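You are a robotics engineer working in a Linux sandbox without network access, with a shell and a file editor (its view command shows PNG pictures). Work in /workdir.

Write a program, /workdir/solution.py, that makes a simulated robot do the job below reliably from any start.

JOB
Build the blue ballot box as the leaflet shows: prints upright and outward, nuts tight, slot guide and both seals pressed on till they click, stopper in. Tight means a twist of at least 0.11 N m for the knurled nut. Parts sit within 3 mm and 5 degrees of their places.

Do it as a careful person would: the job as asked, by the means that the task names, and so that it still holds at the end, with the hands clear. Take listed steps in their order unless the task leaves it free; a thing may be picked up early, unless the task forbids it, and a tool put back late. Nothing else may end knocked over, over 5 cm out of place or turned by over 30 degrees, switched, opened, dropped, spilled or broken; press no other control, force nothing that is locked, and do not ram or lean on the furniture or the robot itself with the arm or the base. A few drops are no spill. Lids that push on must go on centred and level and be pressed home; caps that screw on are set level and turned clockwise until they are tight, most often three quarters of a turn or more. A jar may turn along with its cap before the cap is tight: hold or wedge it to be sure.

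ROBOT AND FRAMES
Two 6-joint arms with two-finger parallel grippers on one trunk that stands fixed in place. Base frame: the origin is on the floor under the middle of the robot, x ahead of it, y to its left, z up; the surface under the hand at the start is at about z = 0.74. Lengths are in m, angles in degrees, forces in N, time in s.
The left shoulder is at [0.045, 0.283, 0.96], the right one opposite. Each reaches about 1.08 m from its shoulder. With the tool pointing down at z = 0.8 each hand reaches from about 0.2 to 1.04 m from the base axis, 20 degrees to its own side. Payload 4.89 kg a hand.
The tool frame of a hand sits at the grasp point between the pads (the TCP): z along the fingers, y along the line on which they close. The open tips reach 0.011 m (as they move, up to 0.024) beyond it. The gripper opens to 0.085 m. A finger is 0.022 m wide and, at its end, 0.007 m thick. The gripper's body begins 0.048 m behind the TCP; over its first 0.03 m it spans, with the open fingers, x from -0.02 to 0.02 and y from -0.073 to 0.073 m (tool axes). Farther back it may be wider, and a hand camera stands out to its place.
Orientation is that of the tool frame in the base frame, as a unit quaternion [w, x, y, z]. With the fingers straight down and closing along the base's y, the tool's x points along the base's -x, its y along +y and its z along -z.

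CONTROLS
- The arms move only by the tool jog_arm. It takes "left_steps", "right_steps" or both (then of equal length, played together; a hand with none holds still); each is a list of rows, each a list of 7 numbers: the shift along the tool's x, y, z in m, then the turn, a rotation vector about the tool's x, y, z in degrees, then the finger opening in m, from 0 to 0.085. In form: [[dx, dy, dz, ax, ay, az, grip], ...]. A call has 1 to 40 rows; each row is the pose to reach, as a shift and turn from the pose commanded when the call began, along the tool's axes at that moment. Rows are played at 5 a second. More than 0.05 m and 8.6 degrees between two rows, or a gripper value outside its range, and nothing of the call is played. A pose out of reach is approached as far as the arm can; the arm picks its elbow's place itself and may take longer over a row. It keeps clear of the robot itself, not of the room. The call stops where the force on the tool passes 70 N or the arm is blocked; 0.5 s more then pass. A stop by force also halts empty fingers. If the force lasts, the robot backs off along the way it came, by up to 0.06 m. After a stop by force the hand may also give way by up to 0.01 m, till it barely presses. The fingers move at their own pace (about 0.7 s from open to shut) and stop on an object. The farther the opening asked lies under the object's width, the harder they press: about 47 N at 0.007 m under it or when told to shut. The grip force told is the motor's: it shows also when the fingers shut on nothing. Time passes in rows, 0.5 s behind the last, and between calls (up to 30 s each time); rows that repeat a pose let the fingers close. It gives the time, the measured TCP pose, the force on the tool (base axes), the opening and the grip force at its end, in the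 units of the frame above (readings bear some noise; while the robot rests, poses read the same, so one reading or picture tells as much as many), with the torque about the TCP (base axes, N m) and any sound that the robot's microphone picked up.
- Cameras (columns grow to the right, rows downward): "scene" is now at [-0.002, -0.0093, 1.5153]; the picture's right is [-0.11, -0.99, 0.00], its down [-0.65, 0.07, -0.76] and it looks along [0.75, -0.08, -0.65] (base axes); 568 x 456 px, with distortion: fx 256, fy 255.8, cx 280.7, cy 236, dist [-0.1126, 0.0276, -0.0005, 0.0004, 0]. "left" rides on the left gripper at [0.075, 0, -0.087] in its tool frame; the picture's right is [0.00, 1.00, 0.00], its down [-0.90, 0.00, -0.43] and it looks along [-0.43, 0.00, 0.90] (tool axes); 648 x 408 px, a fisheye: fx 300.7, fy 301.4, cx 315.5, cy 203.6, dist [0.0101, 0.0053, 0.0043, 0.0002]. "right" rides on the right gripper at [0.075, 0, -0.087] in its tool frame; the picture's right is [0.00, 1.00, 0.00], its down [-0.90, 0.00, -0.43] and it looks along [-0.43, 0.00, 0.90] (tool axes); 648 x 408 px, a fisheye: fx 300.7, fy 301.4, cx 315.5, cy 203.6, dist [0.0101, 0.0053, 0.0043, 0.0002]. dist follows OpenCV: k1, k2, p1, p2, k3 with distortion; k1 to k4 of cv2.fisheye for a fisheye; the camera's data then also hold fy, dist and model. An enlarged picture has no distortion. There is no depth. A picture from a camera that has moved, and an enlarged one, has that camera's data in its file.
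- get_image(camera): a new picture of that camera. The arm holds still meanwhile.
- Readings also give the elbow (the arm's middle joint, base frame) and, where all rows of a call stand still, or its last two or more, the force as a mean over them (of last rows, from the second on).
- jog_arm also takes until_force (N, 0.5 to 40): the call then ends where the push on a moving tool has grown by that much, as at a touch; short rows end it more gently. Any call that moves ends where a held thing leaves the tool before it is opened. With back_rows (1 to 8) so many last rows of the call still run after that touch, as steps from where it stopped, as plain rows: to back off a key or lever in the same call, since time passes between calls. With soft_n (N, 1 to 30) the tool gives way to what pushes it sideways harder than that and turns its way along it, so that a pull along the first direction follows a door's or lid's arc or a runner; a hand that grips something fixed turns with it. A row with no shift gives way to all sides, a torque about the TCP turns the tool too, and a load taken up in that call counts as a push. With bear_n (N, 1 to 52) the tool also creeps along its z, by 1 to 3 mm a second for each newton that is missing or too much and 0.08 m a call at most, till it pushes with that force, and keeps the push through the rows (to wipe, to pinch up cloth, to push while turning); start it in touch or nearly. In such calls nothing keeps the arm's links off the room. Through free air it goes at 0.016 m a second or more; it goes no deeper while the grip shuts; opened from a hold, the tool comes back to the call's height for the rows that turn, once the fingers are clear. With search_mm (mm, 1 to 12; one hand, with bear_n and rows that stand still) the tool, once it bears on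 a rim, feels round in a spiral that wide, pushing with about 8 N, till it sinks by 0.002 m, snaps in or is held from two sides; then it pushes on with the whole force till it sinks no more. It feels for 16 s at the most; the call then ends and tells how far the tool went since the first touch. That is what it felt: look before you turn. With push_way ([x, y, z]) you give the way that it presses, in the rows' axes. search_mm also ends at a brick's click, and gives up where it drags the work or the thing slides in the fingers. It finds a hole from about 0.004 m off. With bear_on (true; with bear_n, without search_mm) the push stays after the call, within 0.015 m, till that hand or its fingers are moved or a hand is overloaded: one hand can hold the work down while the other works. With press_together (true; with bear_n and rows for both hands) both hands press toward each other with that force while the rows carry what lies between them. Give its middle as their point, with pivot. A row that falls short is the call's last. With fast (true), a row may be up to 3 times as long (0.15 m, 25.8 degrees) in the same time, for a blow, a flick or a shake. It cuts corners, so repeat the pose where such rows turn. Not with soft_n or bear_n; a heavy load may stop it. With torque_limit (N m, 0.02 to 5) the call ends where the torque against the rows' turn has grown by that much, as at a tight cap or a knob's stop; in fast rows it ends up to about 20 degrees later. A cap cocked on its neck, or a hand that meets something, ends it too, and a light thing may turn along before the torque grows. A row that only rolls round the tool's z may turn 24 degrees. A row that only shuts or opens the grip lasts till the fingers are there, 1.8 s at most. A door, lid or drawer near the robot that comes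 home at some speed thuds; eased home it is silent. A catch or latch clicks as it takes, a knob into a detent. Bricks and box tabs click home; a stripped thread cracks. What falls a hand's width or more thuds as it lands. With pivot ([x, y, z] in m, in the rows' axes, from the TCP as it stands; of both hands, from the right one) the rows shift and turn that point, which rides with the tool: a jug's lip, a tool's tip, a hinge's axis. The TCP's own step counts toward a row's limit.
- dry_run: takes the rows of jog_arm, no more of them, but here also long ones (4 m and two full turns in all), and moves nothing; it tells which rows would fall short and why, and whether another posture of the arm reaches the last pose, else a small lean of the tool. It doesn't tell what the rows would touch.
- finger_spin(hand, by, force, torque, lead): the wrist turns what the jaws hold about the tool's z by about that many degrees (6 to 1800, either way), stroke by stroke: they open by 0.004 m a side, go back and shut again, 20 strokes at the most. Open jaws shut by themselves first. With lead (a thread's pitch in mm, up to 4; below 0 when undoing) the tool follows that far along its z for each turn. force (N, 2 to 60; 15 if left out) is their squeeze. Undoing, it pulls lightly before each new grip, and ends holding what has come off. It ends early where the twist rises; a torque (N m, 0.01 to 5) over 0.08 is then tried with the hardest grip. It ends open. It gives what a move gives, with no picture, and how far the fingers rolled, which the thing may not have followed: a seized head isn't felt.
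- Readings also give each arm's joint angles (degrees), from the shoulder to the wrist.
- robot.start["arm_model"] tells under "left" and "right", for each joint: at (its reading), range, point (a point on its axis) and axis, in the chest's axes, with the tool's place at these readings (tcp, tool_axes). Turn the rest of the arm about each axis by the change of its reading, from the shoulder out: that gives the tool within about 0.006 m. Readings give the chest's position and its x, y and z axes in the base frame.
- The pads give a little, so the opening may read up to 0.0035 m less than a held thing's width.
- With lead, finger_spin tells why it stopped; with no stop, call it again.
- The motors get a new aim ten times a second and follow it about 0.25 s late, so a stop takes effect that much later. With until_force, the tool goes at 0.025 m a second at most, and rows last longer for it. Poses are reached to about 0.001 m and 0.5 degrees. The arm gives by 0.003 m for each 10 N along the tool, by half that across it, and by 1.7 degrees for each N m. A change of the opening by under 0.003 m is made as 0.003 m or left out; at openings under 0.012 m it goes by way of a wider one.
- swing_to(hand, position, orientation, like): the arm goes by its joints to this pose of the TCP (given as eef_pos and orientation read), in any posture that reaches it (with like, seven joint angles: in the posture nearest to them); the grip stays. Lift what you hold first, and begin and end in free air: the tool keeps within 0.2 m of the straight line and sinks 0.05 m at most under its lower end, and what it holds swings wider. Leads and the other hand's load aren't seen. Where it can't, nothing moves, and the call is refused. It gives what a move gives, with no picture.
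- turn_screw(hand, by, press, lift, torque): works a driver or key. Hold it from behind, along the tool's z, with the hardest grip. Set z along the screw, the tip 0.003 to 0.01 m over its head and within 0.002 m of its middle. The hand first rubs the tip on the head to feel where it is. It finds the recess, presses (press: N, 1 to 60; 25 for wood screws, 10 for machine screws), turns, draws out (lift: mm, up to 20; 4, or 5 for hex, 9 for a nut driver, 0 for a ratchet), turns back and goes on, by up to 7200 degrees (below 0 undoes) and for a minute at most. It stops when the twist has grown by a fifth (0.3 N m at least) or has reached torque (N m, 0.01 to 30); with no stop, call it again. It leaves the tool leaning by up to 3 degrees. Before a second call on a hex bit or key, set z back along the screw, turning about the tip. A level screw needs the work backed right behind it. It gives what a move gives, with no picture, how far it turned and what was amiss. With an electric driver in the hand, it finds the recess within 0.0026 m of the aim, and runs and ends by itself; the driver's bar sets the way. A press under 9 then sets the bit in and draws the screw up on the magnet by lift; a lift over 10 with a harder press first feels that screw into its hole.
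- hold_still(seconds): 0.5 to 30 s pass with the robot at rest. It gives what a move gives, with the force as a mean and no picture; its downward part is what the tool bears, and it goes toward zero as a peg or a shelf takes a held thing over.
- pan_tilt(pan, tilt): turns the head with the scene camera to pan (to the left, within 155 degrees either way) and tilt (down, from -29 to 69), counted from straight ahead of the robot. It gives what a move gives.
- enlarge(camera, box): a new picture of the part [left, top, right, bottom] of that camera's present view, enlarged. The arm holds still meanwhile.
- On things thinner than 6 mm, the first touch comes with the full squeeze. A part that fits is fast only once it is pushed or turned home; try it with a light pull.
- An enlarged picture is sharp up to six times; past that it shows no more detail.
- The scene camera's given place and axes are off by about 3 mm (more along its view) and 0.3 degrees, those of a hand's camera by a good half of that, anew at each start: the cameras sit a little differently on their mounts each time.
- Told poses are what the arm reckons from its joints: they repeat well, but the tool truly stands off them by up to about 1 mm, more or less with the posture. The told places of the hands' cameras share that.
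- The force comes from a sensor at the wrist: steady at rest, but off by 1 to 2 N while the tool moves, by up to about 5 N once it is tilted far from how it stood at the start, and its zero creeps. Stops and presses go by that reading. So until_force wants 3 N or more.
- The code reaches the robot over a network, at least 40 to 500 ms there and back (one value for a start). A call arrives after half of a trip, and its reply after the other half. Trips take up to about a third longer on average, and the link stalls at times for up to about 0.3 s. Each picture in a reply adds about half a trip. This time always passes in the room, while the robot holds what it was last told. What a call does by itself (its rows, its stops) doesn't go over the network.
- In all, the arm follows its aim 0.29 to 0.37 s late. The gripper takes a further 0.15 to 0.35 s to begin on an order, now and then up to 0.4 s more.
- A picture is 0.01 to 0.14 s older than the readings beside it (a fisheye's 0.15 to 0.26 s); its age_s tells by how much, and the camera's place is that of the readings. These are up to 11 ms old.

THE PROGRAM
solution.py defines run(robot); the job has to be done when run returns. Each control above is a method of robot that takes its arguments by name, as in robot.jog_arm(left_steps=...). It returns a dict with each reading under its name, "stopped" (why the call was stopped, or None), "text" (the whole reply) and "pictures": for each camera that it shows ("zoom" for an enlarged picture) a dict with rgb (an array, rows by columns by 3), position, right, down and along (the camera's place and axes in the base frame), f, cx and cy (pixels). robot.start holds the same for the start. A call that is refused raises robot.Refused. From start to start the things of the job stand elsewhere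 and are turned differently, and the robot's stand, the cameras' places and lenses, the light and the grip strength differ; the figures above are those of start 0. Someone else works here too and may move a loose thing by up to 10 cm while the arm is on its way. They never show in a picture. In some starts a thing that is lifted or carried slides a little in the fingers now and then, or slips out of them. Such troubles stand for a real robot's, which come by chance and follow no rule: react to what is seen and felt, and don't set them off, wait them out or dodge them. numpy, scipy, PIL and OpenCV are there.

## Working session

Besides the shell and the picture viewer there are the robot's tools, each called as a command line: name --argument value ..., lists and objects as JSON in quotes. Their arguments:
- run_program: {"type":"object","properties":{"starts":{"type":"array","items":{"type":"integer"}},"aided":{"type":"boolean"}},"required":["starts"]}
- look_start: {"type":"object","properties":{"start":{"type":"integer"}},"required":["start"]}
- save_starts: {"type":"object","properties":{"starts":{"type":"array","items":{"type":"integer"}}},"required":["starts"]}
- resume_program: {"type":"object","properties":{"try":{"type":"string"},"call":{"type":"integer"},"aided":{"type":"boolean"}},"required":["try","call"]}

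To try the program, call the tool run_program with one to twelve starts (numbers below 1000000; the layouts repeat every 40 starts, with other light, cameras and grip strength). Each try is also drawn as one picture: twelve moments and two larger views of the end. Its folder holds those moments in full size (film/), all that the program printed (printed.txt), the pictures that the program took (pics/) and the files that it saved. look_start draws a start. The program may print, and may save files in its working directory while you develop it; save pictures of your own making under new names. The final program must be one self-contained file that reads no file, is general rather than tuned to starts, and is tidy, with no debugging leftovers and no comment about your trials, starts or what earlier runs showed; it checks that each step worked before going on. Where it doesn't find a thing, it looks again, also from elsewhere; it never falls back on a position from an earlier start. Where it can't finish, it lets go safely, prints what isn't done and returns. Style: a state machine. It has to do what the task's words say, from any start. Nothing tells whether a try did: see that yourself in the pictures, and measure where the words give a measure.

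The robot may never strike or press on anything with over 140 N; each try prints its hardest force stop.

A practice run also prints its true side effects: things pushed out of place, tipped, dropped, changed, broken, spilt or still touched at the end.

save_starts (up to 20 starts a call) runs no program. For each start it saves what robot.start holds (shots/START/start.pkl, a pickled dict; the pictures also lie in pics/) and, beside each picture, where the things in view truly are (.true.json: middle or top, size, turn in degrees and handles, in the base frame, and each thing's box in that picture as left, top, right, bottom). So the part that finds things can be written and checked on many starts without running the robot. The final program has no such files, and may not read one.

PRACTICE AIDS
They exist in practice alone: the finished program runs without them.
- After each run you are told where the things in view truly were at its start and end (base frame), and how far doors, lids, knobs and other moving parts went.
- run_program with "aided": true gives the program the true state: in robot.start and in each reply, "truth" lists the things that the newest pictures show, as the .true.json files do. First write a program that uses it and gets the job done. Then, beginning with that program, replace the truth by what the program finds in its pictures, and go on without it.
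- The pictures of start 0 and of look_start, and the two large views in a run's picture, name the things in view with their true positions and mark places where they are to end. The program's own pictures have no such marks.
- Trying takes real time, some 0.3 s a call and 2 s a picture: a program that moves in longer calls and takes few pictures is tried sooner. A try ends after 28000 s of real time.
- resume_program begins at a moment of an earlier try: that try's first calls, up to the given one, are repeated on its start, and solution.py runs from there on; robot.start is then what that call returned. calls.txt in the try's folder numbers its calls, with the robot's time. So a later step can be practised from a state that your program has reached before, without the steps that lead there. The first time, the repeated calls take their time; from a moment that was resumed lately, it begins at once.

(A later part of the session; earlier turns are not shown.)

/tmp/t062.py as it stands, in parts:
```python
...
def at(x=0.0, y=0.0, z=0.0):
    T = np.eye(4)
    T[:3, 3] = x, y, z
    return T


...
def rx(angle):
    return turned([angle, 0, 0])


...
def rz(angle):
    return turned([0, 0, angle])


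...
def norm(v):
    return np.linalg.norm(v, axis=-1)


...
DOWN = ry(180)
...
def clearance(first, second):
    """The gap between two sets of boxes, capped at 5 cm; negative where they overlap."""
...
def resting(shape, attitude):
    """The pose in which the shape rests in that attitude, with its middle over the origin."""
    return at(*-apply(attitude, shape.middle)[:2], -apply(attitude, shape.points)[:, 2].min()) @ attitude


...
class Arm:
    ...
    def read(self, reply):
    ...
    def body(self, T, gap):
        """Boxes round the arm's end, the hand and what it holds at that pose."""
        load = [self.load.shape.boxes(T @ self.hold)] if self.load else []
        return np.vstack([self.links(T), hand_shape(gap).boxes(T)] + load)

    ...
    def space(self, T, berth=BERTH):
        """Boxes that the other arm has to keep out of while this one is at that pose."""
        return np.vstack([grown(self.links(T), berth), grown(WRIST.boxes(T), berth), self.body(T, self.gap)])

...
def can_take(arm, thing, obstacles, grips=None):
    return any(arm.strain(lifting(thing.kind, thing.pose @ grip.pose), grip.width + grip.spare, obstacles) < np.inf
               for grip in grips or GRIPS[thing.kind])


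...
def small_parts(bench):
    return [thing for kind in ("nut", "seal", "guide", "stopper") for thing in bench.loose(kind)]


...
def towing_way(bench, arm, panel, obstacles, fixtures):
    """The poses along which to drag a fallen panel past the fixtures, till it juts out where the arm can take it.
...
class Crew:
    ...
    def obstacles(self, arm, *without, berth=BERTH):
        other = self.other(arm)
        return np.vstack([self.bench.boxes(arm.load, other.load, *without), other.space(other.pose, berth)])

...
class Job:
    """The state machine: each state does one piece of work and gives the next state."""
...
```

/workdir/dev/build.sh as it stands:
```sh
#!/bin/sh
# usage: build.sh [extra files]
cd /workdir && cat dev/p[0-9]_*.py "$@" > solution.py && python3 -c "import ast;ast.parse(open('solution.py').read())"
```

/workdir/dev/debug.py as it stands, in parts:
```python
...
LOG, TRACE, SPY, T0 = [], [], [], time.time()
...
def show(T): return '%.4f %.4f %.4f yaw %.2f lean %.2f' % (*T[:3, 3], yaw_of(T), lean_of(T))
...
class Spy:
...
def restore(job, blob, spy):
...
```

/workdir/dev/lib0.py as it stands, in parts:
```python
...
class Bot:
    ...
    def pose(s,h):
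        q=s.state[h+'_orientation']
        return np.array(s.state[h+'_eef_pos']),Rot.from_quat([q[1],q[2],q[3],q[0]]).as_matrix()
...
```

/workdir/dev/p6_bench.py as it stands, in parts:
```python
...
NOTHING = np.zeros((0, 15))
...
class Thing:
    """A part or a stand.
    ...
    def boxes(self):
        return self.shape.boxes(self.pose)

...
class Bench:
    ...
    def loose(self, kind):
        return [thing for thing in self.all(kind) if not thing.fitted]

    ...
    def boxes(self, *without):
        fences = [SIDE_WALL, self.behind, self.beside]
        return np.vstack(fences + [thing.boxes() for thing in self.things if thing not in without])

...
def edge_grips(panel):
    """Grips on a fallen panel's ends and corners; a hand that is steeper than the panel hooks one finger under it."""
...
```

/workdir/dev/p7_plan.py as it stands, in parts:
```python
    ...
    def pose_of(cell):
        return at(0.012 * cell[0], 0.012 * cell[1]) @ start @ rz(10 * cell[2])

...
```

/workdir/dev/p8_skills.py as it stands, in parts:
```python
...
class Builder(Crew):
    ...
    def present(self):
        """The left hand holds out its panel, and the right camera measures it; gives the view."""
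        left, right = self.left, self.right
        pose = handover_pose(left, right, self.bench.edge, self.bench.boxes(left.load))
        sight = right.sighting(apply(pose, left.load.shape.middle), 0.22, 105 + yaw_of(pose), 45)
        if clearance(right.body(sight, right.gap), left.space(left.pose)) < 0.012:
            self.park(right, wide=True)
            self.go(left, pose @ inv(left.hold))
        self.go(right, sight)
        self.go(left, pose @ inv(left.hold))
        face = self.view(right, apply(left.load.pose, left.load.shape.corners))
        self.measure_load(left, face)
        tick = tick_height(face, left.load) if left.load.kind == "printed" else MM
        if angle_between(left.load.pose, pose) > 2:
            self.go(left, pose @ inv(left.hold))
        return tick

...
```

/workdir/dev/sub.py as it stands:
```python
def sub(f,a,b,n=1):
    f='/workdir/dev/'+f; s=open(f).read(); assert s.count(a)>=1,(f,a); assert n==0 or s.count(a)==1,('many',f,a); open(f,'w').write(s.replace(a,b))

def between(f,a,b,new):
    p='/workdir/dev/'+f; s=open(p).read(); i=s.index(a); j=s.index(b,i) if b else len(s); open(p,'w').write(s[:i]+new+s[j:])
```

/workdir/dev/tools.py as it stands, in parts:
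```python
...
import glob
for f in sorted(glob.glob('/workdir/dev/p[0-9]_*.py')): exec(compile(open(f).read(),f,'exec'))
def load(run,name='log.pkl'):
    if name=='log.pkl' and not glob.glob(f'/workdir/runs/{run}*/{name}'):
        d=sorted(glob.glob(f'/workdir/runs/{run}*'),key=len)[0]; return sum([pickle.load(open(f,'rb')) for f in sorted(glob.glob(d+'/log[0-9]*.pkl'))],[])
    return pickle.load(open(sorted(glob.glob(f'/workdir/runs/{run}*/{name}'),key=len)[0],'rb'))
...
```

View /workdir/runs/062_start6055/film.png

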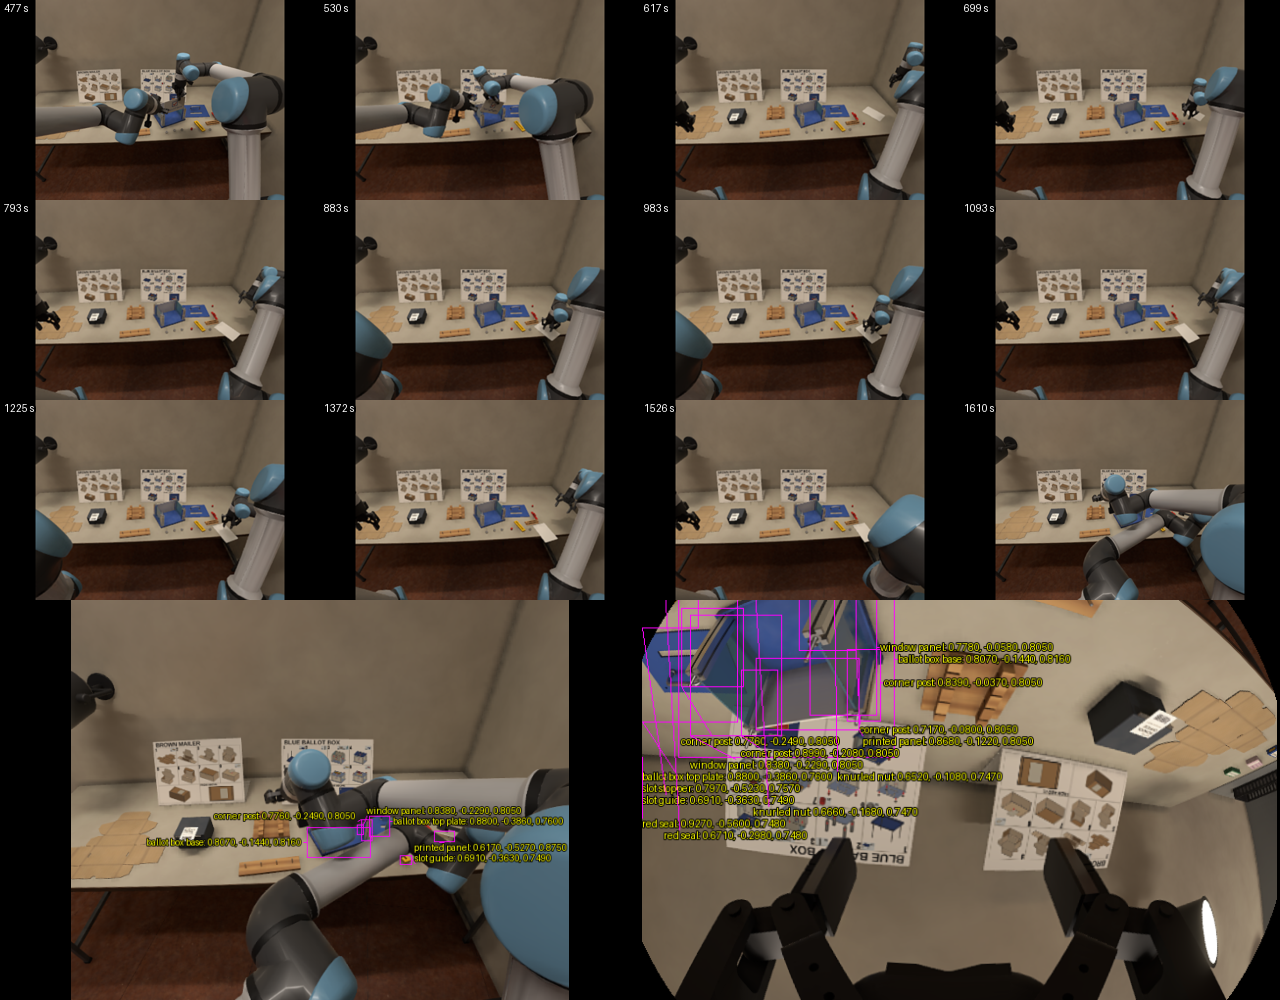

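```bash
cd /workdir && cat dev/p7_plan.py
```

```text
# ---------------------------------------------------------------- planning

def way_strain(arm, way, tool, width, obstacles):
    """How awkward it is to carry a part along that way and let go at its end; tool is the hand's pose on it."""
    poses = [pose @ tool for pose in way]
    return arm.strain(poses[:-1] + approach(poses[-1]), width + 8 * MM, obstacles) if way else 0.0


def best_grip(arm, thing, grips, ways, here, there):
    """The easiest grip that takes the thing from among the boxes here along one of the ways among those there."""
    best, choice, easiest_way = np.inf, None, 0.0
    for grip in sorted(grips, key=lambda grip: grip.cost):
        if grip.cost + easiest_way >= best:
            break
        T = thing.pose @ grip.pose
        taking = grip.cost + arm.strain(lifting(thing.kind, T), grip.width + grip.spare, here)
        if taking + easiest_way < best:
            costs = [way_strain(arm, way, grip.pose, grip.width, there) for way in ways]
            if taking + min(costs) < best:
                best, choice, easiest_way = taking + min(costs), (grip, ways[np.argmin(costs)]), 0.8 * min(costs)
    return choice


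def can_take(arm, thing, obstacles, grips=None):
    return any(arm.strain(lifting(thing.kind, thing.pose @ grip.pose), grip.width + grip.spare, obstacles) < np.inf
               for grip in grips or GRIPS[thing.kind])


def sliding(start, goal, step=0.01):
    """Poses along the table from start to goal."""
    shift, turn = (goal - start)[:3, 3], wrap(yaw_of(goal) - yaw_of(start))
    count = int(max(norm(shift) / step, abs(turn) * 0.002 / step)) + 1
    return [at(*shift * s) @ start @ rz(turn * s) for s in np.arange(1, count + 1) / count]


def swept(shape, start, goal):
    return np.vstack([shape.boxes(T) for T in sliding(start, goal, 0.015)])


def slides(pose, distance, turn, step):
    """Poses round this one within that distance and turn, each with its cost, the nearest first."""
    line = step * np.arange(-int(distance / step), int(distance / step) + 1)
    moves = [(np.hypot(x, y) + 0.002 * abs(a), x, y, a) for x in line for y in line for a in range(-turn, turn + 1, 5)
             if np.hypot(x, y) <= distance]
    return ((cost, at(x, y) @ pose @ rz(a)) for cost, x, y, a in sorted(moves))


def can_slide(bench, thing, goal, fixtures, berth=8 * MM):
    """Whether the thing stays on the table and keeps off the fixtures on its way to the goal."""
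    margin = min(berth, clearance(thing.boxes(), fixtures) - MM)
    return (apply(goal, thing.shape.corners)[:, 0].min() > bench.edge + 0.01
            and clearance(swept(thing.shape, thing.pose, goal), fixtures) > margin)


def sliding_grip(bench, arm, thing, goal, cleared=()):
    """The grip by which to slide a thing to the goal, on its leading side if the hand can; None if there is none.

    Once the posts stand, the box is drawn by the post that leads straight ahead, so that this isn't twisted.
    """
    move = apply(inv(thing.pose), goal[:3, 3])[:2]
    grips = [grip._replace(cost=grip.cost + 1 - unit(grip.pose[:2, 3]) @ unit(move)) for grip in GRIPS[thing.kind]]
    if len(bench.with_posts(thing)) > len(CORNERS):
        ahead = [corner for corner in CORNERS if norm(move - norm(move) * unit(np.array(corner))) < 8 * MM]
        grips = [grip for corner in ahead for grip in corner_grips(*corner)]
    here, there = bench.boxes(*cleared), bench.boxes(*cleared, *bench.with_riders(thing))
    choice = best_grip(arm, thing, grips, [sliding(thing.pose, goal, 0.015)], here, there)
    return choice and choice[0]


def can_build(arm, seats, pose, margin):
    """Whether the arm, pointing down, can work at every rod and side of a base that stands there."""
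    if any(arm.slack(pose @ site(x, y, 200) @ DOWN) < margin for x, y in CORNERS):
        return False
    for seat in seats:
        if seat.kind in PANELS:
            tools = [seat.way(T)[0] @ taking_over(seat.kind).pose for T in all_round(seat.symmetry, pose @ seat.pose)]
            if not any(arm.slack(T) > margin and abs(arm.twist(T)) < 172 - 600 * margin for T in tools):
                return False
    return True


def small_parts(bench):
    return [thing for kind in ("nut", "seal", "guide", "stopper") for thing in bench.loose(kind)]


def base_place(bench, arm, seats):
    """Where to build: where the base stands, or else the place in reach that is easiest to slide it to."""
    base = bench.one("base")
    hemmed_in = [thing for thing in small_parts(bench) if not can_take(arm, thing, bench.boxes(thing))]
    lasting = bench.boxes(base, bench.one("top"), *bench.all("post"), *small_parts(bench))

    def leaves_room(pose):
        return all(can_take(arm, thing, np.vstack([lasting, FINISHED.boxes(pose)])) for thing in hemmed_in
                   if clearance(BASE.boxes(pose), thing.boxes()) < 0.05)

    if can_build(arm, seats, base.pose, 8 * MM) and leaves_room(base.pose):
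        return base.pose
    small = [thing for thing in small_parts(bench) if thing not in hemmed_in]
    fixtures = bench.boxes(base, *small)
    for slack, berth in ((14 * MM, 8 * MM), (10 * MM, 2 * MM)):
        best, choice = np.inf, None
        for cost, pose in slides(base.pose, 0.24, 45, 0.012):
            if cost >= best:
                break
            if can_build(arm, seats, pose, slack) and can_slide(bench, base, pose, fixtures, berth) and leaves_room(pose):
                path = swept(BASE, base.pose, pose)
                cost += 0.03 * sum(clearance(path, thing.boxes()) < 8 * MM for thing in small)
                if cost < best and sliding_grip(bench, arm, base, pose, small):
                    best, choice = cost, pose
        if choice is not None:
            return choice
    raise Trouble("there is no room for the base within reach")


def place_apart(bench, arm, thing):
    """Where to slide the box so that the hands have more room at a part beside it; None if that is no help."""
    base = bench.one("base")
    fixtures = bench.boxes(*bench.with_riders(base))

    def room(pose):
        return clearance(FINISHED.boxes(pose), thing.boxes())

    if -0.01 < room(base.pose) < 0.045:
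        for wanted in (0.048, room(base.pose) + 0.015):
            for distance, pose in slides(base.pose, 0.15, 0, 0.008):
                if (distance > 0.025 and room(pose) > wanted and can_build(arm, box_seats(), pose, 8 * MM)
                        and can_slide(bench, base, pose, fixtures, 4 * MM) and sliding_grip(bench, arm, base, pose)):
                    return pose
    return None


def rack_place(bench, arm):
    """Where the rack has to stand for its panels to be in reach, with as small a move as will do."""
    rack = bench.one("rack")
    family = bench.with_riders(rack)
    fixtures = bench.boxes(*family, *small_parts(bench))

    def in_reach(pose, panel, margin):
        ways = (lifting(panel.kind, pose @ inv(rack.pose) @ panel.pose @ grip.pose) for grip in GRIPS[panel.kind])
        return any(min(map(arm.slack, way)) > margin and arm.strain(way, SPARE, fixtures) < np.inf for way in ways)

    if all(in_reach(rack.pose, panel, 7 * MM) for panel in family[1:]):
        return rack.pose
    for margin in (16 * MM, 9 * MM):
        for _, pose in slides(rack.pose @ rack.origin, 0.038, 20, 0.007):
            if all(in_reach(pose, panel, margin) for panel in family[:0:-1]) and can_slide(bench, rack, pose, fixtures):
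                return pose
    raise Trouble("the panels are out of reach")


def in_the_way(bench, arm, goal):
    """A small part that lies where the base has to go, or that the finished box would shut in."""
    base = bench.one("base")
    path, box = swept(BASE, base.pose, goal), FINISHED.boxes(goal)
    for thing in small_parts(bench):
        blocks = goal is not base.pose and clearance(path, thing.boxes()) < 8 * MM
        shut_in = not can_take(arm, thing, np.vstack([bench.boxes(thing, base), box]))
        if (blocks or shut_in) and can_take(arm, thing, bench.boxes(thing)):
            return thing
    return None


def free_spots(bench, arm, thing, avoid):
    """Free spots from which the arm can take the thing however it is turned: the nearest, and some farther off."""
    half = max(thing.shape.high - thing.shape.low) / 2
    footprint = Shape([block(0.8 * half / MM, 0.8 * half / MM, (0, 20))])
    others, turns = np.vstack([bench.boxes(thing), avoid]), () if thing.kind in PANELS else (0, 45, 90, 135)

    def is_free(T):
        return (arm.slack(at(z=0.1) @ T @ DOWN) > 0.03 and clearance(footprint.boxes(T), others) > 0.025
                and all(can_take(arm, Thing(thing.kind, T @ rz(turn)), others) for turn in turns))

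    grid = [at(bench.edge + x, y, TABLE) for x in np.arange(0.05 + half / 2, 0.4, 0.04) for y in np.arange(-0.72, 0.3, 0.04)]
    spots = list(itertools.islice(filter(is_free, sorted(grid, key=lambda T: apart(T, thing.pose))), 44))
    return spots[:8] + spots[11::4]


def easiest(arm, ways, obstacles):
    """The way along which the hand carries its load most easily; None if it can take none."""
    costs = [way_strain(arm, way, inv(arm.hold), arm.load.width, obstacles) for way in ways]
    return ways[np.argmin(costs)] if min(costs, default=np.inf) < np.inf else None


def placings(thing, spots, attitude):
    """The ways to set the thing down on these spots in that attitude."""
    poses = [T @ resting(thing.shape, attitude) for spot in spots for T in all_round(45, spot @ rz(yaw_of(thing.pose)))]
    return [[at(z=0.025) @ T, at(z=4 * MM * (lean_of(T) > 1)) @ T] for T in poses]


def stopovers(arm, thing, spots, attitude, obstacles):
    """The ways to set the thing down in that attitude so that it can be taken again and set upright."""
    def ends_well(grip):
        return any(can_take(arm, Thing(thing.kind, T), NOTHING, [grip]) for T in all_round(90, spots[0]))

    grips = sorted(turning_grips(Thing(thing.kind, attitude), ry(0), 0), key=lambda grip: grip.cost)
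    onward = list(itertools.islice(filter(ends_well, grips), 8))
    return [way for way in placings(thing, spots, attitude) if can_take(arm, Thing(thing.kind, way[-1]), obstacles, onward)]


def righting(arm, thing, spots, obstacles):
    """The grip and the way by which the thing gets upright onto a free spot, or to where it can be set upright from."""
    spins, (x, y, z) = [0], thing.pose[2, :3]
    if thing.kind in ROUND:
        spins = range(0, 180, 15) if abs(z) > 0.8 else [np.degrees(np.arctan2(y, x))]
    grips = GRIPS[thing.kind] + [grip for spin in spins for grip in turning_grips(thing, ry(0), spin)]
    choice = best_grip(arm, thing, grips, placings(thing, spots, ry(0)), obstacles, obstacles)
    for attitude in HALFWAY.get(thing.kind, [ry(90), ry(-90)]):
        if not choice and lean_of(thing.pose) > 20:
            ways = stopovers(arm, thing, spots, attitude, obstacles)
            for spin in spins if ways else ():
                spun = [[T @ rz(-spin) for T in way] for way in ways]
                choice = choice or best_grip(arm, thing, turning_grips(thing, attitude, spin), spun, obstacles, obstacles)
    return choice


def removal(arm, thing, spots, obstacles):
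    """The grip and the way by which a thing that can't be turned where it lies at least gets onto a free spot."""
    ways = stopovers(arm, thing, spots, thing.pose, obstacles) or placings(thing, spots, thing.pose)
    return best_grip(arm, thing, rough_grips(thing), ways, obstacles, obstacles)


def towing_way(bench, arm, panel, obstacles, fixtures):
    """The poses along which to drag a fallen panel past the fixtures, till it juts out where the arm can take it.

    It may go on riding over a low slab that it lies on, but can't climb that again.
    """
    shadow = Shape([block(panel.shape.high[0] / MM, PANEL_HIGH / 2, 200)])
    start = levelled(at(*apply(panel.pose, panel.shape.middle)) @ rz(yaw_of(panel.pose)), TABLE)
    lying = resting(panel.shape, rx(90))
    under = np.array([clearance(shadow.boxes(start), box[None]) < 0 for box in fixtures])
    least = np.where(fixtures[under, 2] < TABLE + 9 * MM, -MM, -np.inf)

    def pose_of(cell):
        return at(0.012 * cell[0], 0.012 * cell[1]) @ start @ rz(10 * cell[2])

    def room(cell):
        pose = pose_of(cell)
        gaps = [clearance(shadow.boxes(pose), boxes) for boxes in (fixtures[~under], *fixtures[under, None])]
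        return np.array([min(gaps[0], pose[0, 3] - bench.edge - 0.025, 0.45 - abs(pose[1, 3])), *np.maximum(gaps[1:], least)])

    moves = [sign * way for way in np.eye(3, dtype=int) for sign in (-1, 1)]
    before, queue = {(0, 0, 0): None}, collections.deque([((0, 0, 0), room((0, 0, 0)))])
    while queue:
        cell, here = queue.popleft()
        there = Thing(panel.kind, pose_of(cell) @ lying)
        juts = bench.edge - apply(there.pose, panel.shape.corners)[:, 0].min()
        if cell != (0, 0, 0) and juts > 0.028 and can_take(arm, there, obstacles, edge_grips(there)):
            way = []
            while cell:
                way, cell = [pose_of(cell)] + way, before[cell]
            return way
        for following in (tuple(cell + move) for move in moves):
            if following not in before and abs(following[2]) < 10 and all((free := room(following)) >= np.minimum(4 * MM, here)):
                before[following] = cell
                queue.append((following, free))
    return None


def holder_place(bench, arm, panel):
    """Where to slide the empty post holder, a little way off, so that a fallen panel can be dragged past it; or None."""
    holder = bench.one("holder")
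    others = bench.boxes(holder, panel, *small_parts(bench))
    for turn, heading in itertools.product((0, 20, -20), range(0, 360, 30)):
        pose = holder.pose @ holder.origin @ rz(heading) @ at(0.036) @ rz(turn - heading)
        fixtures = np.vstack([others, HOLDER.boxes(pose)])
        if (all(can_slide(bench, holder, pose, boxes, 3 * MM) for boxes in (bench.boxes(holder, panel), panel.boxes()))
                and towing_way(bench, arm, panel, fixtures, fixtures) and sliding_grip(bench, arm, holder, pose)):
            return pose
    return None


def handover_pose(left, right, edge, obstacles):
    """Where the left hand holds out its panel, slanted and turned as little as the two hands allow."""
    middle, grip = at(*left.load.shape.middle), taking_over(left.load.kind)

    def cost(pose):
        giving, taking = pose @ inv(left.hold), pose @ grip.pose
        steepness = max(0, lean_of(giving @ DOWN) - 55) / 10 + lean_of(pose) / 30 + abs(wrap(yaw_of(pose) + 90)) / 40
        return (steepness + left.strain([giving], left.gap, obstacles)
                + right.strain(approach(taking)[:3], 0.02, np.vstack([obstacles, hand_shape(left.gap).boxes(giving)])) / 4)

    return min((at(edge + 0.12, 0.05, 0.92) @ middle @ rz(turn - 90) @ ry(slant) @ inv(middle)
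                for turn in (0, -20, 20) for slant in range(0, 71, 10)), key=cost)
```

```bash
cd /workdir && export OMP_NUM_THREADS=1 && cat > /tmp/t1.py <<'E'
import pickle,glob,sys,time
src=''.join(open(f).read() for f in sorted(glob.glob('/workdir/dev/p[0-9]_*.py')))+open('/workdir/dev/debug.py').read()
exec(src)
start=pickle.load(open('/workdir/shots/15/start.pkl','rb'))
class R: Refused=Exception
R.start=start
spy=Spy(R); SPY[:]=[spy]
job=Job(spy)
C=pickle.load(open('/workdir/runs/062_start6055/cp.pkl','rb')); print(list(C))
for n in (210,342):
    restore(job, base64.b64encode(C[n]), spy); b=job.builder; bench=job.bench; left=b.left
    b.right.pose=b.right.aim=at(0.32,-0.65,1.05)@DOWN
    panel=bench.loose('printed')[0]; obst=b.obstacles(left,panel); t0=time.time()
    way=towing_way(bench,left,panel,obst,bench.boxes(panel)) or towing_way(bench,left,panel,obst,bench.boxes(panel,*small_parts(bench)))
    print(n, bench.edge, len(way), show(way[0]), '->', show(way[-1]), time.time()-t0)
    lying=resting(panel.shape,rx(90))
    for dy in (-0.02,-0.01,0,0.01,0.02,0.04,0.08):
        row=''
        for dx in (0.006,0,-0.006):
            for a in (-5,0,5):
                th=Thing('printed',at(dx,dy)@way[-1]@rz(a)@lying); row+='%d%d '%(can_take(left,th,obst,edge_grips(th)),can_take(left,th,NOTHING,edge_grips(th)))
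            row+='| '
        print(dy,row)
E
python3 /tmp/t1.py; grep -n "def edge_grips" -A14 dev/p6_bench.py;  grep -n "def lifting" -A5 dev/p6_bench.py
```

```text
[185, 191, 210, 342, 470, 472, 499, 500, 501]
210 0.5920000000000001 32 0.8202 -0.7158 0.7400 yaw -143.72 lean 0.00 -> 0.6402 -0.5718 0.7400 yaw 176.28 lean 0.00 80.95219993591309
-0.02 00 00 00 | 00 00 00 | 00 00 00 | 
-0.01 00 00 00 | 00 00 00 | 11 00 00 | 
0 11 11 00 | 11 11 00 | 11 11 00 | 
0.01 11 11 11 | 11 11 11 | 11 11 11 | 
0.02 11 11 11 | 11 11 11 | 11 11 11 | 
0.04 11 11 11 | 11 11 11 | 11 11 11 | 
0.08 11 11 11 | 11 11 11 | 11 11 11 | 
342 0.5920000000000001 3 0.6189 -0.5538 0.7400 yaw -161.79 lean 0.00 -> 0.6189 -0.5538 0.7400 yaw 178.21 lean 0.00 0.9122426509857178
-0.02 11 11 00 | 11 11 00 | 11 11 01 | 
-0.01 11 11 11 | 11 11 11 | 11 11 11 | 
0 11 11 11 | 11 11 11 | 11 11 11 | 
0.01 11 11 11 | 11 11 11 | 11 11 11 | 
0.02 11 11 11 | 11 11 11 | 11 11 11 | 
0.04 11 11 11 | 11 11 11 | 11 11 11 | 
0.08 11 11 11 | 11 11 11 | 11 11 11 | 
287:def edge_grips(panel):
288-    """Grips on a fallen panel's ends and corners; a hand that is steeper than the panel hooks one finger under it."""
289-    half, grips = panel.shape.high[0] / MM, []
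290-    sites = [site(-half, 0, z) @ ry(90) for z in np.linspace(12, PANEL_HIGH - 12, 5)]
291-    sites += [site(4 - half, 0, z) @ ry(slant) for z, slant in ((4, 45), (PANEL_HIGH - 4, 135))]
292-    for end, place, hook, depth in itertools.product(all_round(180), sites, range(-60, 61, 15), (18, 11)):
293-        slope = np.radians(abs(hook))
294-        T = end @ place @ site(z=depth / 2) @ rx(hook) @ site(z=depth / 2 * np.cos(slope)) @ at(z=-finger_tip(3 * MM))
295-        if lean_of(panel.pose @ T @ DOWN) < 66:
296-            cost = (hook / 25) ** 2 + (18 - depth) / 5
297-            grips += [Grip(each, 3 * MM, cost, (depth * np.sin(slope) + 7) * MM) for each in all_round(180, T)]
298-    return grips
299-
300-
301-def squared(hold):
318:def lifting(kind, T):
319-    """The poses that a hand passes when it grips such a part at T and lifts it."""
320-    return approach(T) + [at(z=LIFTS[kind]) @ T]
321-
322-
323-class Seat:
```

```bash
cd /workdir && export OMP_NUM_THREADS=1 && cat > /tmp/ed.py <<'E'
exec(open('/workdir/dev/sub.py').read())
sub('p7_plan.py', '''        if cell != (0, 0, 0) and juts > 0.028 and can_take(arm, there, obstacles, edge_grips(there)):
''', '''        well_in_reach = norm((pose_of(cell)[:3, 3] - arm.shoulder)[:2]) < 0.98
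        if any(cell) and juts > 0.028 and well_in_reach and can_take(arm, there, obstacles, edge_grips(there)):
''')
sub('p8_skills.py', '''        if clearance(right.body(sight, right.gap), left.space(left.pose)) < 0.012:
''', '''        if left.pose[1, 3] < sight[1, 3] or clearance(right.body(sight, right.gap), left.space(left.pose)) < 0.012:
''')
E
python3 /tmp/ed.py && python3 /tmp/t1.py; cat dev/fakeall.sh; sed -n 1,200p dev/fake.py | head -90
```

```text
[185, 191, 210, 342, 470, 472, 499, 500, 501]
210 0.5920000000000001 49 0.8202 -0.7158 0.7400 yaw -143.72 lean 0.00 -> 0.5202 -0.4398 0.7400 yaw -143.72 lean 0.00 5.1516358852386475
-0.02 11 11 11 | 11 11 11 | 11 11 11 | 
-0.01 11 11 11 | 11 11 11 | 11 11 11 | 
0 11 11 11 | 11 11 11 | 11 11 11 | 
0.01 11 11 11 | 11 11 11 | 11 11 11 | 
0.02 11 11 11 | 11 11 11 | 11 11 11 | 
0.04 11 11 11 | 11 11 11 | 11 11 11 | 
0.08 11 11 11 | 11 11 11 | 11 11 11 | 
342 0.5920000000000001 17 0.6189 -0.5538 0.7400 yaw -161.79 lean 0.00 -> 0.5709 -0.4098 0.7400 yaw -161.79 lean 0.00 0.5721166133880615
-0.02 11 11 01 | 11 01 01 | 11 01 01 | 
-0.01 11 11 01 | 11 01 01 | 11 01 01 | 
0 11 11 01 | 11 11 01 | 11 01 01 | 
0.01 11 11 01 | 11 11 01 | 11 11 01 | 
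0.02 11 11 11 | 11 11 01 | 11 11 01 | 
0.04 11 11 11 | 11 11 11 | 11 11 01 | 
0.08 11 11 11 | 11 11 11 | 11 11 11 | 
export OMP_NUM_THREADS=1; cd /workdir
(python3 dev/fake.py $(seq 0 2 39) > /tmp/fa.txt 2>&1 &  python3 dev/fake.py $(seq 1 2 39) > /tmp/fb.txt 2>&1; wait)
echo built $(cat /tmp/fa.txt /tmp/fb.txt | grep -c "is built"); cat /tmp/fa.txt /tmp/fb.txt | grep -v "is built" | grep -v "^[0-9]* t " | sort | uniq -c | sort -rn | head -8 | cut -c1-150
cat /tmp/fa.txt /tmp/fb.txt | grep -A1 "Not done" | grep "^[0-9]* t " | cut -c1-120 | head -5
cat /tmp/fa.txt /tmp/fb.txt | grep "^[0-9]* t " | tr ' ' '\n' | grep -E "^[a-z]+[0-9]+x?$" | sort | uniq -c | tr -s ' \n' ' '
"""Offline check of planning: a kinematic robot, true poses instead of pictures."""
exec(open('/workdir/dev/layouts.py').read())
import re, traceback
class Fake:
    class Refused(Exception): pass
    def __init__(s, n):
        s.start = start_of(n); s.T = {}; s.g = dict(left=.085, right=.085); s.t = 0; s.calls = 0; s.arms = {}
        for h in ('left', 'right'): s.T[h] = Arm(s, h).pose
        s.floor = None; s.width = {}
    def reply(s, stopped=None, text=''):
        r = dict(stopped=stopped, text=text)
        for h in s.T:
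            x, y, z, w = Rotation.from_matrix(s.T[h][:3, :3]).as_quat()
            r.update({h + '_orientation': [w, x, y, z], h + '_eef_pos': s.T[h][:3, 3], h + '_finger_gap': max(s.g[h], s.width.get(h, 0)), h + '_contact_force': [0, 0, 0]})
        return r
    def jog_arm(s, left_steps=None, right_steps=None, until_force=None, torque_limit=None, bear_n=None):
        h, rows = ('left', left_steps) if left_steps else ('right', right_steps); T0 = s.T[h]; a = s.arms[h]; s.calls += 1; s.t += 0.7
        assert 1 <= len(rows) <= 40
        for r in rows:
            T = T0 @ nudge(r[:6]); d = inv(s.T[h]) @ T; rv = rotvec_of(d)
            assert norm(d[:3, 3]) <= 0.05 and (norm(rv) <= 8.6 or (norm(rv[:2]) < 0.01 and abs(rv[2]) <= 24)), (d[:3, 3], rv)
            s.t += max(0.2, norm(d[:3, 3]) / 0.025 if until_force else 0)
            if a.slack(T) < 0 or abs(a.twist(T)) > 175 or abs(a.twist(T) - a.twist(s.T[h])) > 60:
                print('   !! reach', h, round(a.slack(T), 4), round(a.twist(T)), T[:3, 3]); return s.reply(text='hand out of reach')
            if s.floor is not None and until_force and T[2, 3] < s.floor: return s.reply('force')
            if abs(r[6] - s.g[h]) > 0.002: s.t += 0.8
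            s.T[h], s.g[h] = T, r[6]
            if r[6] > s.width.get(h, 0) + 0.003: s.width[h] = 0
        return s.reply('torque' if torque_limit and s.strokes() else None, 'heard: snap' if bear_n else '')
    def strokes(s):
        s.nut.pose = at(z=-0.00072) @ s.nut.pose; return s.nut.pose[2, 3] < 0.8645
    def finger_spin(s, **k): s.t += 18; return s.reply(text='rose to the torque')
class B(Builder):
    def view(s, arm, points):
        s.robot.t += 0.5; return collections.namedtuple('V', 'eye')((arm.pose @ arm.mount)[:3, 3])
    def measure(s, arm, t): s.robot.t += 0.5; return t.pose
    def measure_load(s, *a): pass
    def inspect(s, kind, pose, hints=()):
        s.close_looks(apply(pose, SHAPES[kind].corners)); return s.bench.add(kind, pose)
    def rod_shift(s, *a): return np.eye(4)
    def close_on(s, arm, thing, grip):
        s.robot.width[arm.name] = 0; f = arm.fingers
        def fingers(g): s.robot.width[arm.name] = grip.width; f(g)
        arm.fingers = fingers; Builder.close_on(s, arm, thing, grip); del arm.fingers
        tilt = lean_of(arm.pose @ DOWN)
        if (abs(tilt - 40) > 1 or inv(arm.hold)[0, 3] > 0) and arm.name == 'left' if thing.kind in PANELS else tilt > 11: s.notes.append('%s%d%s' % (thing.kind, round(tilt), 'x' * int(thing.kind in PANELS and inv(arm.hold)[0, 3] > 0)))
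    def insert(s, arm, seat, pose):
        s.robot.floor = (at(z=seat.rest - 0.0005) @ pose @ inv(arm.hold))[2, 3]; Builder.insert(s, arm, seat, pose); s.robot.floor = None
    def set_down(s, arm, pose, blind=False):
        s.notes.append('ASIDE:' + arm.load.kind); s.robot.floor = (pose @ inv(arm.hold))[2, 3]; Builder.set_down(s, arm, pose); s.robot.floor = None
    def screw_down(s, seat):
        s.robot.nut = seat.part; roll = s.right.roll
        def rolled(*a, **k):
            s.robot.width['right'] = 0.0195; return roll(*a, **k)
        s.right.roll = rolled; Builder.screw_down(s, seat); del s.right.roll; s.robot.width['right'] = 0
    def press_home(s, seat):
        s.robot.floor = seat.part.pose[2, 3] + seat.part.shape.high[2] + 0.024 - 0.002 * (seat.kind == 'stopper'); Builder.press_home(s, seat); s.robot.floor = None
    def slide(s, arm, t, goal):
        s.notes.append('SLIDE:%s(%d,%d,%d)' % (t.kind, *np.round((goal - t.pose)[:2, 3] * 1000), round(wrap(yaw_of(goal) - yaw_of(t.pose))))); Builder.slide(s, arm, t, goal)
fit_near = lambda *a: None
tick_height = lambda *a: 0.02
Arm.calibrate = lambda s: None
def trial(n):
    r = Fake(n); job = Job(r); b = job.builder = B(r); b.notes = []; r.arms = dict(left=b.left, right=b.right); t0 = time.process_time()
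    b.scan(SPOTS); bench = job.bench = b.bench = bench_of(n); bench.edge = min(t.pose[0, 3] for t in bench.things) - 0.06
    bench.edge = float(np.clip(bench.one('holder').pose[0, 3] - 0.11, 0.55, 0.64))
    rng = np.random.default_rng(n); bench.fence()
    def scatter(kind, x, y):
        while True:
            P = at(bench.edge + rng.uniform(*x), rng.uniform(*y) + bench.one('base').pose[1, 3], TABLE) @ rz(rng.uniform(-100, -80))
            if clearance(SHAPES[kind].boxes(P), bench.boxes()) > 0.015: return bench.add(kind, P)
    if not bench.all('stand'): scatter('stand', (0.13, 0.19), (-0.44, -0.33))
    while len(bench.all('nut')) < 4: scatter('nut', (0.04, 0.36), (-0.45, 0.1))
    job.state = State.MAKE_ROOM
    try: job.run()
    except Exception: traceback.print_exc()
    print(n, 't', int(r.t), 'calls', r.calls, 'cpu', int(time.process_time() - t0), *b.notes, flush=True)
if __name__ == '__main__':
    for n in map(int, sys.argv[1:]): trial(n)
```

```bash
cd /workdir && export OMP_NUM_THREADS=1 && cat > /tmp/ed.py <<'E'
exec(open('/workdir/dev/sub.py').read())
sub('p7_plan.py', '''np.array([min(gaps[0], pose[0, 3] - bench.edge - 0.025, 0.45 - abs(pose[1, 3])), *np.maximum(gaps[1:], least)])''',
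 '''np.array([gaps[0], pose[0, 3] - bench.edge - 0.025, 0.45 - abs(pose[1, 3]), *np.maximum(gaps[1:], least)])''')
sub('p8_skills.py', '''        if left.pose[1, 3] < sight[1, 3] or clearance(right.body(sight, right.gap), left.space(left.pose)) < 0.012:
''', '''        reaches_across = (pose - left.pose)[1, 3] > 0.2
        if reaches_across or clearance(right.body(sight, right.gap), left.space(left.pose)) < 0.012:
''')
E
python3 /tmp/ed.py && python3 /tmp/t1.py; cat dev/towstat.py | head -40; cat dev/fd.sh; head -30 dev/fakedrop.py
```

```text
[185, 191, 210, 342, 470, 472, 499, 500, 501]
210 0.5920000000000001 54 0.8202 -0.7158 0.7400 yaw -143.72 lean 0.00 -> 0.6282 -0.3558 0.7400 yaw -73.72 lean 0.00 2.801244020462036
-0.02 11 11 11 | 11 11 11 | 11 11 11 | 
-0.01 11 11 11 | 11 11 11 | 11 11 11 | 
0 11 11 11 | 11 11 11 | 11 11 11 | 
0.01 11 11 11 | 11 11 11 | 11 11 11 | 
0.02 11 11 11 | 11 11 11 | 11 11 11 | 
0.04 11 11 11 | 11 11 11 | 11 11 11 | 
0.08 11 11 11 | 11 11 11 | 11 11 11 | 
import sys,glob,random,time; part=int(sys.argv[1]); sys.argv=['x']; exec(open('/workdir/dev/lf.py').read())
runs={}
for d in sorted(glob.glob('/workdir/runs/03[456]_*')+glob.glob('/workdir/runs/042_*')): runs[int(d.split('start')[1])%40]=d.split('/')[-1]
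NOTCH=Shape([block((175,500),(0,500),(0,68)),block((0,175),(150,500),(0,68))])
OLD=Shape([block((0,500),(0,500),(0,68))])
for s in sorted(runs)[part::2]:
    rng=random.Random(s)
    n=next((int(l.split()[0]) for l in open(f'/workdir/runs/{runs[s]}/trace.txt') if '== PANELS' in l),None)
    if n is None: continue
    job=job_at(runs[s],n); B=job.builder; b=job.bench; b.beside=b.behind=NOTHING; b.fence()
    B.left.table=B.right.table=TABLE_TOP.boxes(at(b.edge,0,TABLE)); B.right.pose=at(0.32,-0.65,1.05)@DOWN
    for kind in ('window','window','printed'):
        sh=SHAPES[kind]
        for _ in range(2000):
            T=at(rng.uniform(b.edge+0.04,b.edge+0.25),rng.uniform(0,0.25),TABLE)@rz(rng.uniform(0,180))@resting(sh,rx(90))
            fx=b.boxes(*small_parts(b))
            if clearance(sh.boxes(T)*([1]*4+[60]+[1]*10),fx[fx[:,2]>TABLE+0.009])>0: break
        else: continue
        if clearance(sh.boxes(T),b.one('holder').boxes())<0: T=at(z=0.0095)@T
        p=b.add(kind,T); out=[]; t=time.time()
        out=[int(bool(towing_way(b,B.left,p,B.obstacles(B.left,p),b.boxes(p,*small_parts(b)))))]
        out.append(int(out[0] or holder_place(b,B.left,p) is not None))
        out.append(int(out[1] or bool(towing_way(b,B.left,p,B.obstacles(B.left,p),grown(b.boxes(p,*small_parts(b)),-0.01)))))
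        b.things.remove(p); print(s,kind,out,np.round(apply(T,sh.middle)[:2],3),round(time.time()-t),flush=True)
cd /workdir; export OMP_NUM_THREADS=1
(timeout 550 python3 dev/fakedrop.py $1 $2 $3 > /tmp/a.txt 2>&1 & timeout 550 python3 dev/fakedrop.py $1 $3 $4 > /tmp/b.txt 2>&1; wait); cat /tmp/a.txt /tmp/b.txt | awk '{k=$2" "$3; n[k]++; if ($0 ~ / ok /) o[k]++} END{for (k in n) print k, o[k]+0"/"n[k]}' | sort | tr '\n' ';'; echo; grep -v " ok " /tmp/a.txt /tmp/b.txt | grep -v "stopper 180" | grep -v "guide 47" | cut -c12-130 | head -30
"""Offline check of righting: a part lies at a random place in some attitude."""
import sys; args=sys.argv[1:]; sys.argv=['x']
exec(open('/workdir/dev/fake.py').read().replace("__name__ == '__main__'","False"))
def case(n,kind,att):
    r = Fake(n); job = Job(r); b = job.builder = B(r); b.notes = []; r.arms = dict(left=b.left, right=b.right)
    b.scan(SPOTS); bench = job.bench = b.bench = bench_of(n); bench.edge = float(np.clip(bench.one('holder').pose[0, 3] - 0.11, 0.55, 0.64)); bench.fence()
    rng=np.random.default_rng(n+int(lean_of(att))); base=bench.one('base'); base.pose=base_place(bench,b.right,job.seats)
    for t in small_parts(bench):
        if clearance(t.boxes(),FINISHED.boxes(base.pose))<0.01: bench.things.remove(t)
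    for seat in job.seats:
        if seat.kind==kind or (seat.kind=='nut' and kind!='post'): break
        t=bench.loose(seat.kind)[0]; t.pose=seat.poses(bench)[0]; t.fitted=True; t.carrier=base
    for t in bench.loose(kind): bench.things.remove(t)
    while True:
        c=base.pose[:2,3]+(rng.uniform([-.14,-.05],[.1,.35]) if kind=='post' else rng.uniform([-.17,-.3],[.13,.15]))
        g=bench.ground(kind,c[None])
        if not len(g) or c[0]<bench.edge+0.02: continue
        P=at(*g[0])@at(z=2e-4)@rz(rng.uniform(0,360))@resting(SHAPES[kind],att)
        if clearance(SHAPES[kind].boxes(P),bench.boxes())>0: break
    t=bench.add(kind,P); seat=next(s for s in job.seats if s.kind==kind); t0=time.process_time()
    if kind=='stopper': bench.add('guide',bench.one('top').pose@site(0,-32,-3)); bench.things.remove(bench.one('guide')) if len(bench.all('guide'))>1 else 0
    room=clearance(SHAPES[kind].boxes(P)[:1],FINISHED.boxes(base.pose))
    try: b.fetch(seat); b.align(b.right,seat); res='ok'
    except Trouble as e: res='FAIL '+str(e)
    print(n,kind,round(lean_of(att)),np.round(apply(inv(base.pose),g[0])*1000).astype(int),'x %.2f y %.2f'%tuple(c),res,'cpu',int(time.process_time()-t0),*b.notes,flush=True)
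for n in range(int(args[1]),int(args[2])):
    for kind in args[0].split(','):
        for att in ATTITUDES[kind][1:]+ATTITUDES[kind][:1]*(kind in ROUND):
            if not (kind=='guide' and abs(att[2,0])>0.9): case(n,kind,att)Traceback (most recent call last):
  File "/tmp/t1.py", line 15, in <module>
    print(n, bench.edge, len(way), show(way[0]), '->', show(way[-1]), time.time()-t0)
                         ~~~^^^^^
TypeError: object of type 'NoneType' has no len()
```

```bash
cd /workdir && export OMP_NUM_THREADS=1 && cat > /tmp/ed.py <<'E'
exec(open('/workdir/dev/sub.py').read())
sub('p7_plan.py', '''        return np.array([gaps[0], pose[0, 3] - bench.edge - 0.025, 0.45 - abs(pose[1, 3]), *np.maximum(gaps[1:], least)])''',
 '''        x, y = pose[:2, 3]
        return np.array([gaps[0], x - bench.edge - 0.025, y + 0.7, 0.45 - y, *np.maximum(gaps[1:], least)])''')
sub('p7_plan.py', "arm.shoulder)[:2]) < 0.98", "arm.shoulder)[:2]) < 1.0")
E
python3 /tmp/ed.py && sed -i "s/^    print(n, bench.edge/    print(show(bench.one('stand').pose)); print(n, bench.edge/" /tmp/t1.py && python3 /tmp/t1.py
```

```text
[185, 191, 210, 342, 470, 472, 499, 500, 501]
0.7244 -0.4816 0.7402 yaw 96.65 lean 0.00
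210 0.5920000000000001 53 0.8202 -0.7158 0.7400 yaw -143.72 lean 0.00 -> 0.6282 -0.3918 0.7400 yaw -133.72 lean 0.00 3.4983842372894287
-0.02 11 01 00 | 01 01 00 | 01 01 00 | 
-0.01 11 01 00 | 11 01 00 | 01 01 00 | 
0 11 11 00 | 11 11 01 | 11 01 01 | 
0.01 11 11 01 | 11 11 01 | 11 01 01 | 
0.02 11 11 11 | 11 11 11 | 11 11 01 | 
0.04 11 11 11 | 11 11 11 | 11 11 11 | 
0.08 11 11 11 | 11 11 11 | 11 11 11 | 
0.7244 -0.4816 0.7402 yaw 96.65 lean 0.00
342 0.5920000000000001 27 0.6189 -0.5538 0.7400 yaw -161.79 lean 0.00 -> 0.6189 -0.3978 0.7400 yaw -91.79 lean 0.00 1.8633694648742676
-0.02 00 11 11 | 11 11 11 | 11 11 11 | 
-0.01 00 11 11 | 11 11 11 | 11 11 11 | 
0 00 11 11 | 11 11 11 | 11 11 11 | 
0.01 00 11 11 | 11 11 11 | 11 11 11 | 
0.02 00 11 11 | 11 11 11 | 11 11 11 | 
0.04 00 11 11 | 11 11 11 | 11 11 11 | 
0.08 00 11 11 | 11 11 11 | 11 11 11 | 
```

```bash
cd /workdir && export OMP_NUM_THREADS=1 && sed -i 's/arm.shoulder)\[:2\]) < 1.0$/arm.shoulder)[:2]) < 1.02/' dev/p7_plan.py && python3 /tmp/t1.py | grep -- "->" ; sh dev/fakeall.sh; dev/build.sh; diff solution.py bak/clean_c16.py; awk 'length>130' solution.py | wc -l
```

```text
210 0.5920000000000001 53 0.8202 -0.7158 0.7400 yaw -143.72 lean 0.00 -> 0.6282 -0.3918 0.7400 yaw -133.72 lean 0.00 4.588673830032349
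342 0.5920000000000001 25 0.6189 -0.5538 0.7400 yaw -161.79 lean 0.00 -> 0.6189 -0.4218 0.7400 yaw -91.79 lean 0.00 1.8103249073028564
built 40
 1 guide30 2 nut15 19 nut20 12 nut30 8 post20 2 post30 1 printed50 8 rack15 6 seal20 3 seal30 1 stopper30 1 stopper45 4 top12 1 top20 1 top24 1401d1400
<         self.bevel = (7 if kind in PANELS else 2.6) * MM
1671,1672c1670
<         x, y = pose[:2, 3]
<         return np.array([gaps[0], x - bench.edge - 0.025, y + 0.7, 0.45 - y, *np.maximum(gaps[1:], least)])
---
>         return np.array([min(gaps[0], pose[0, 3] - bench.edge - 0.025, 0.45 - abs(pose[1, 3])), *np.maximum(gaps[1:], least)])
1680,1681c1678
<         well_in_reach = norm((pose_of(cell)[:3, 3] - arm.shoulder)[:2]) < 1.02
<         if any(cell) and juts > 0.028 and well_in_reach and can_take(arm, there, obstacles, edge_grips(there)):
---
>         if cell != (0, 0, 0) and juts > 0.028 and can_take(arm, there, obstacles, edge_grips(there)):
2153,2154c2150
<         reaches_across = (pose - left.pose)[1, 3] > 0.2
<         if reaches_across or clearance(right.body(sight, right.gap), left.space(left.pose)) < 0.012:
---
>         if clearance(right.body(sight, right.gap), left.space(left.pose)) < 0.012:
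2225c2221
<         """Feels the load into its opening past its bevel, trying round the aim where it catches; then lowers it home."""
---
>         """Feels the load into its opening, trying round the aim where it catches, and lowers it till it rests."""
2231,2232c2227,2228
<             arm.sink(np.arange(0.8, seat.bevel / MM + 4.5 + 0.32 * seat.push, 0.8) * MM, seat.push)
<             if height() < seat.entry - seat.bevel:
---
>             arm.sink(np.arange(1, 9 + 0.4 * seat.push) * 0.8 * MM, seat.push)
>             if height() < seat.entry - 2.6 * MM:
2234c2230
<             arm.shift(at(z=seat.bevel + 1.4 * MM) @ arm.aim)
---
>             arm.shift(at(z=4 * MM) @ arm.aim)
2452c2448
<             if (load := arm.load) and (load.kind not in PANELS or load is missed and self.setbacks > 2):
---
>             if (load := arm.load) and load.kind not in PANELS:
0
```

```bash
cd /workdir && cp solution.py bak/clean_c17.py && mkdir -p bak/c17 && cp dev/p[0-9]_*.py bak/c17/; python3 -c "import ast;ast.parse(open('solution.py').read())"
```

```text
(no output)
```

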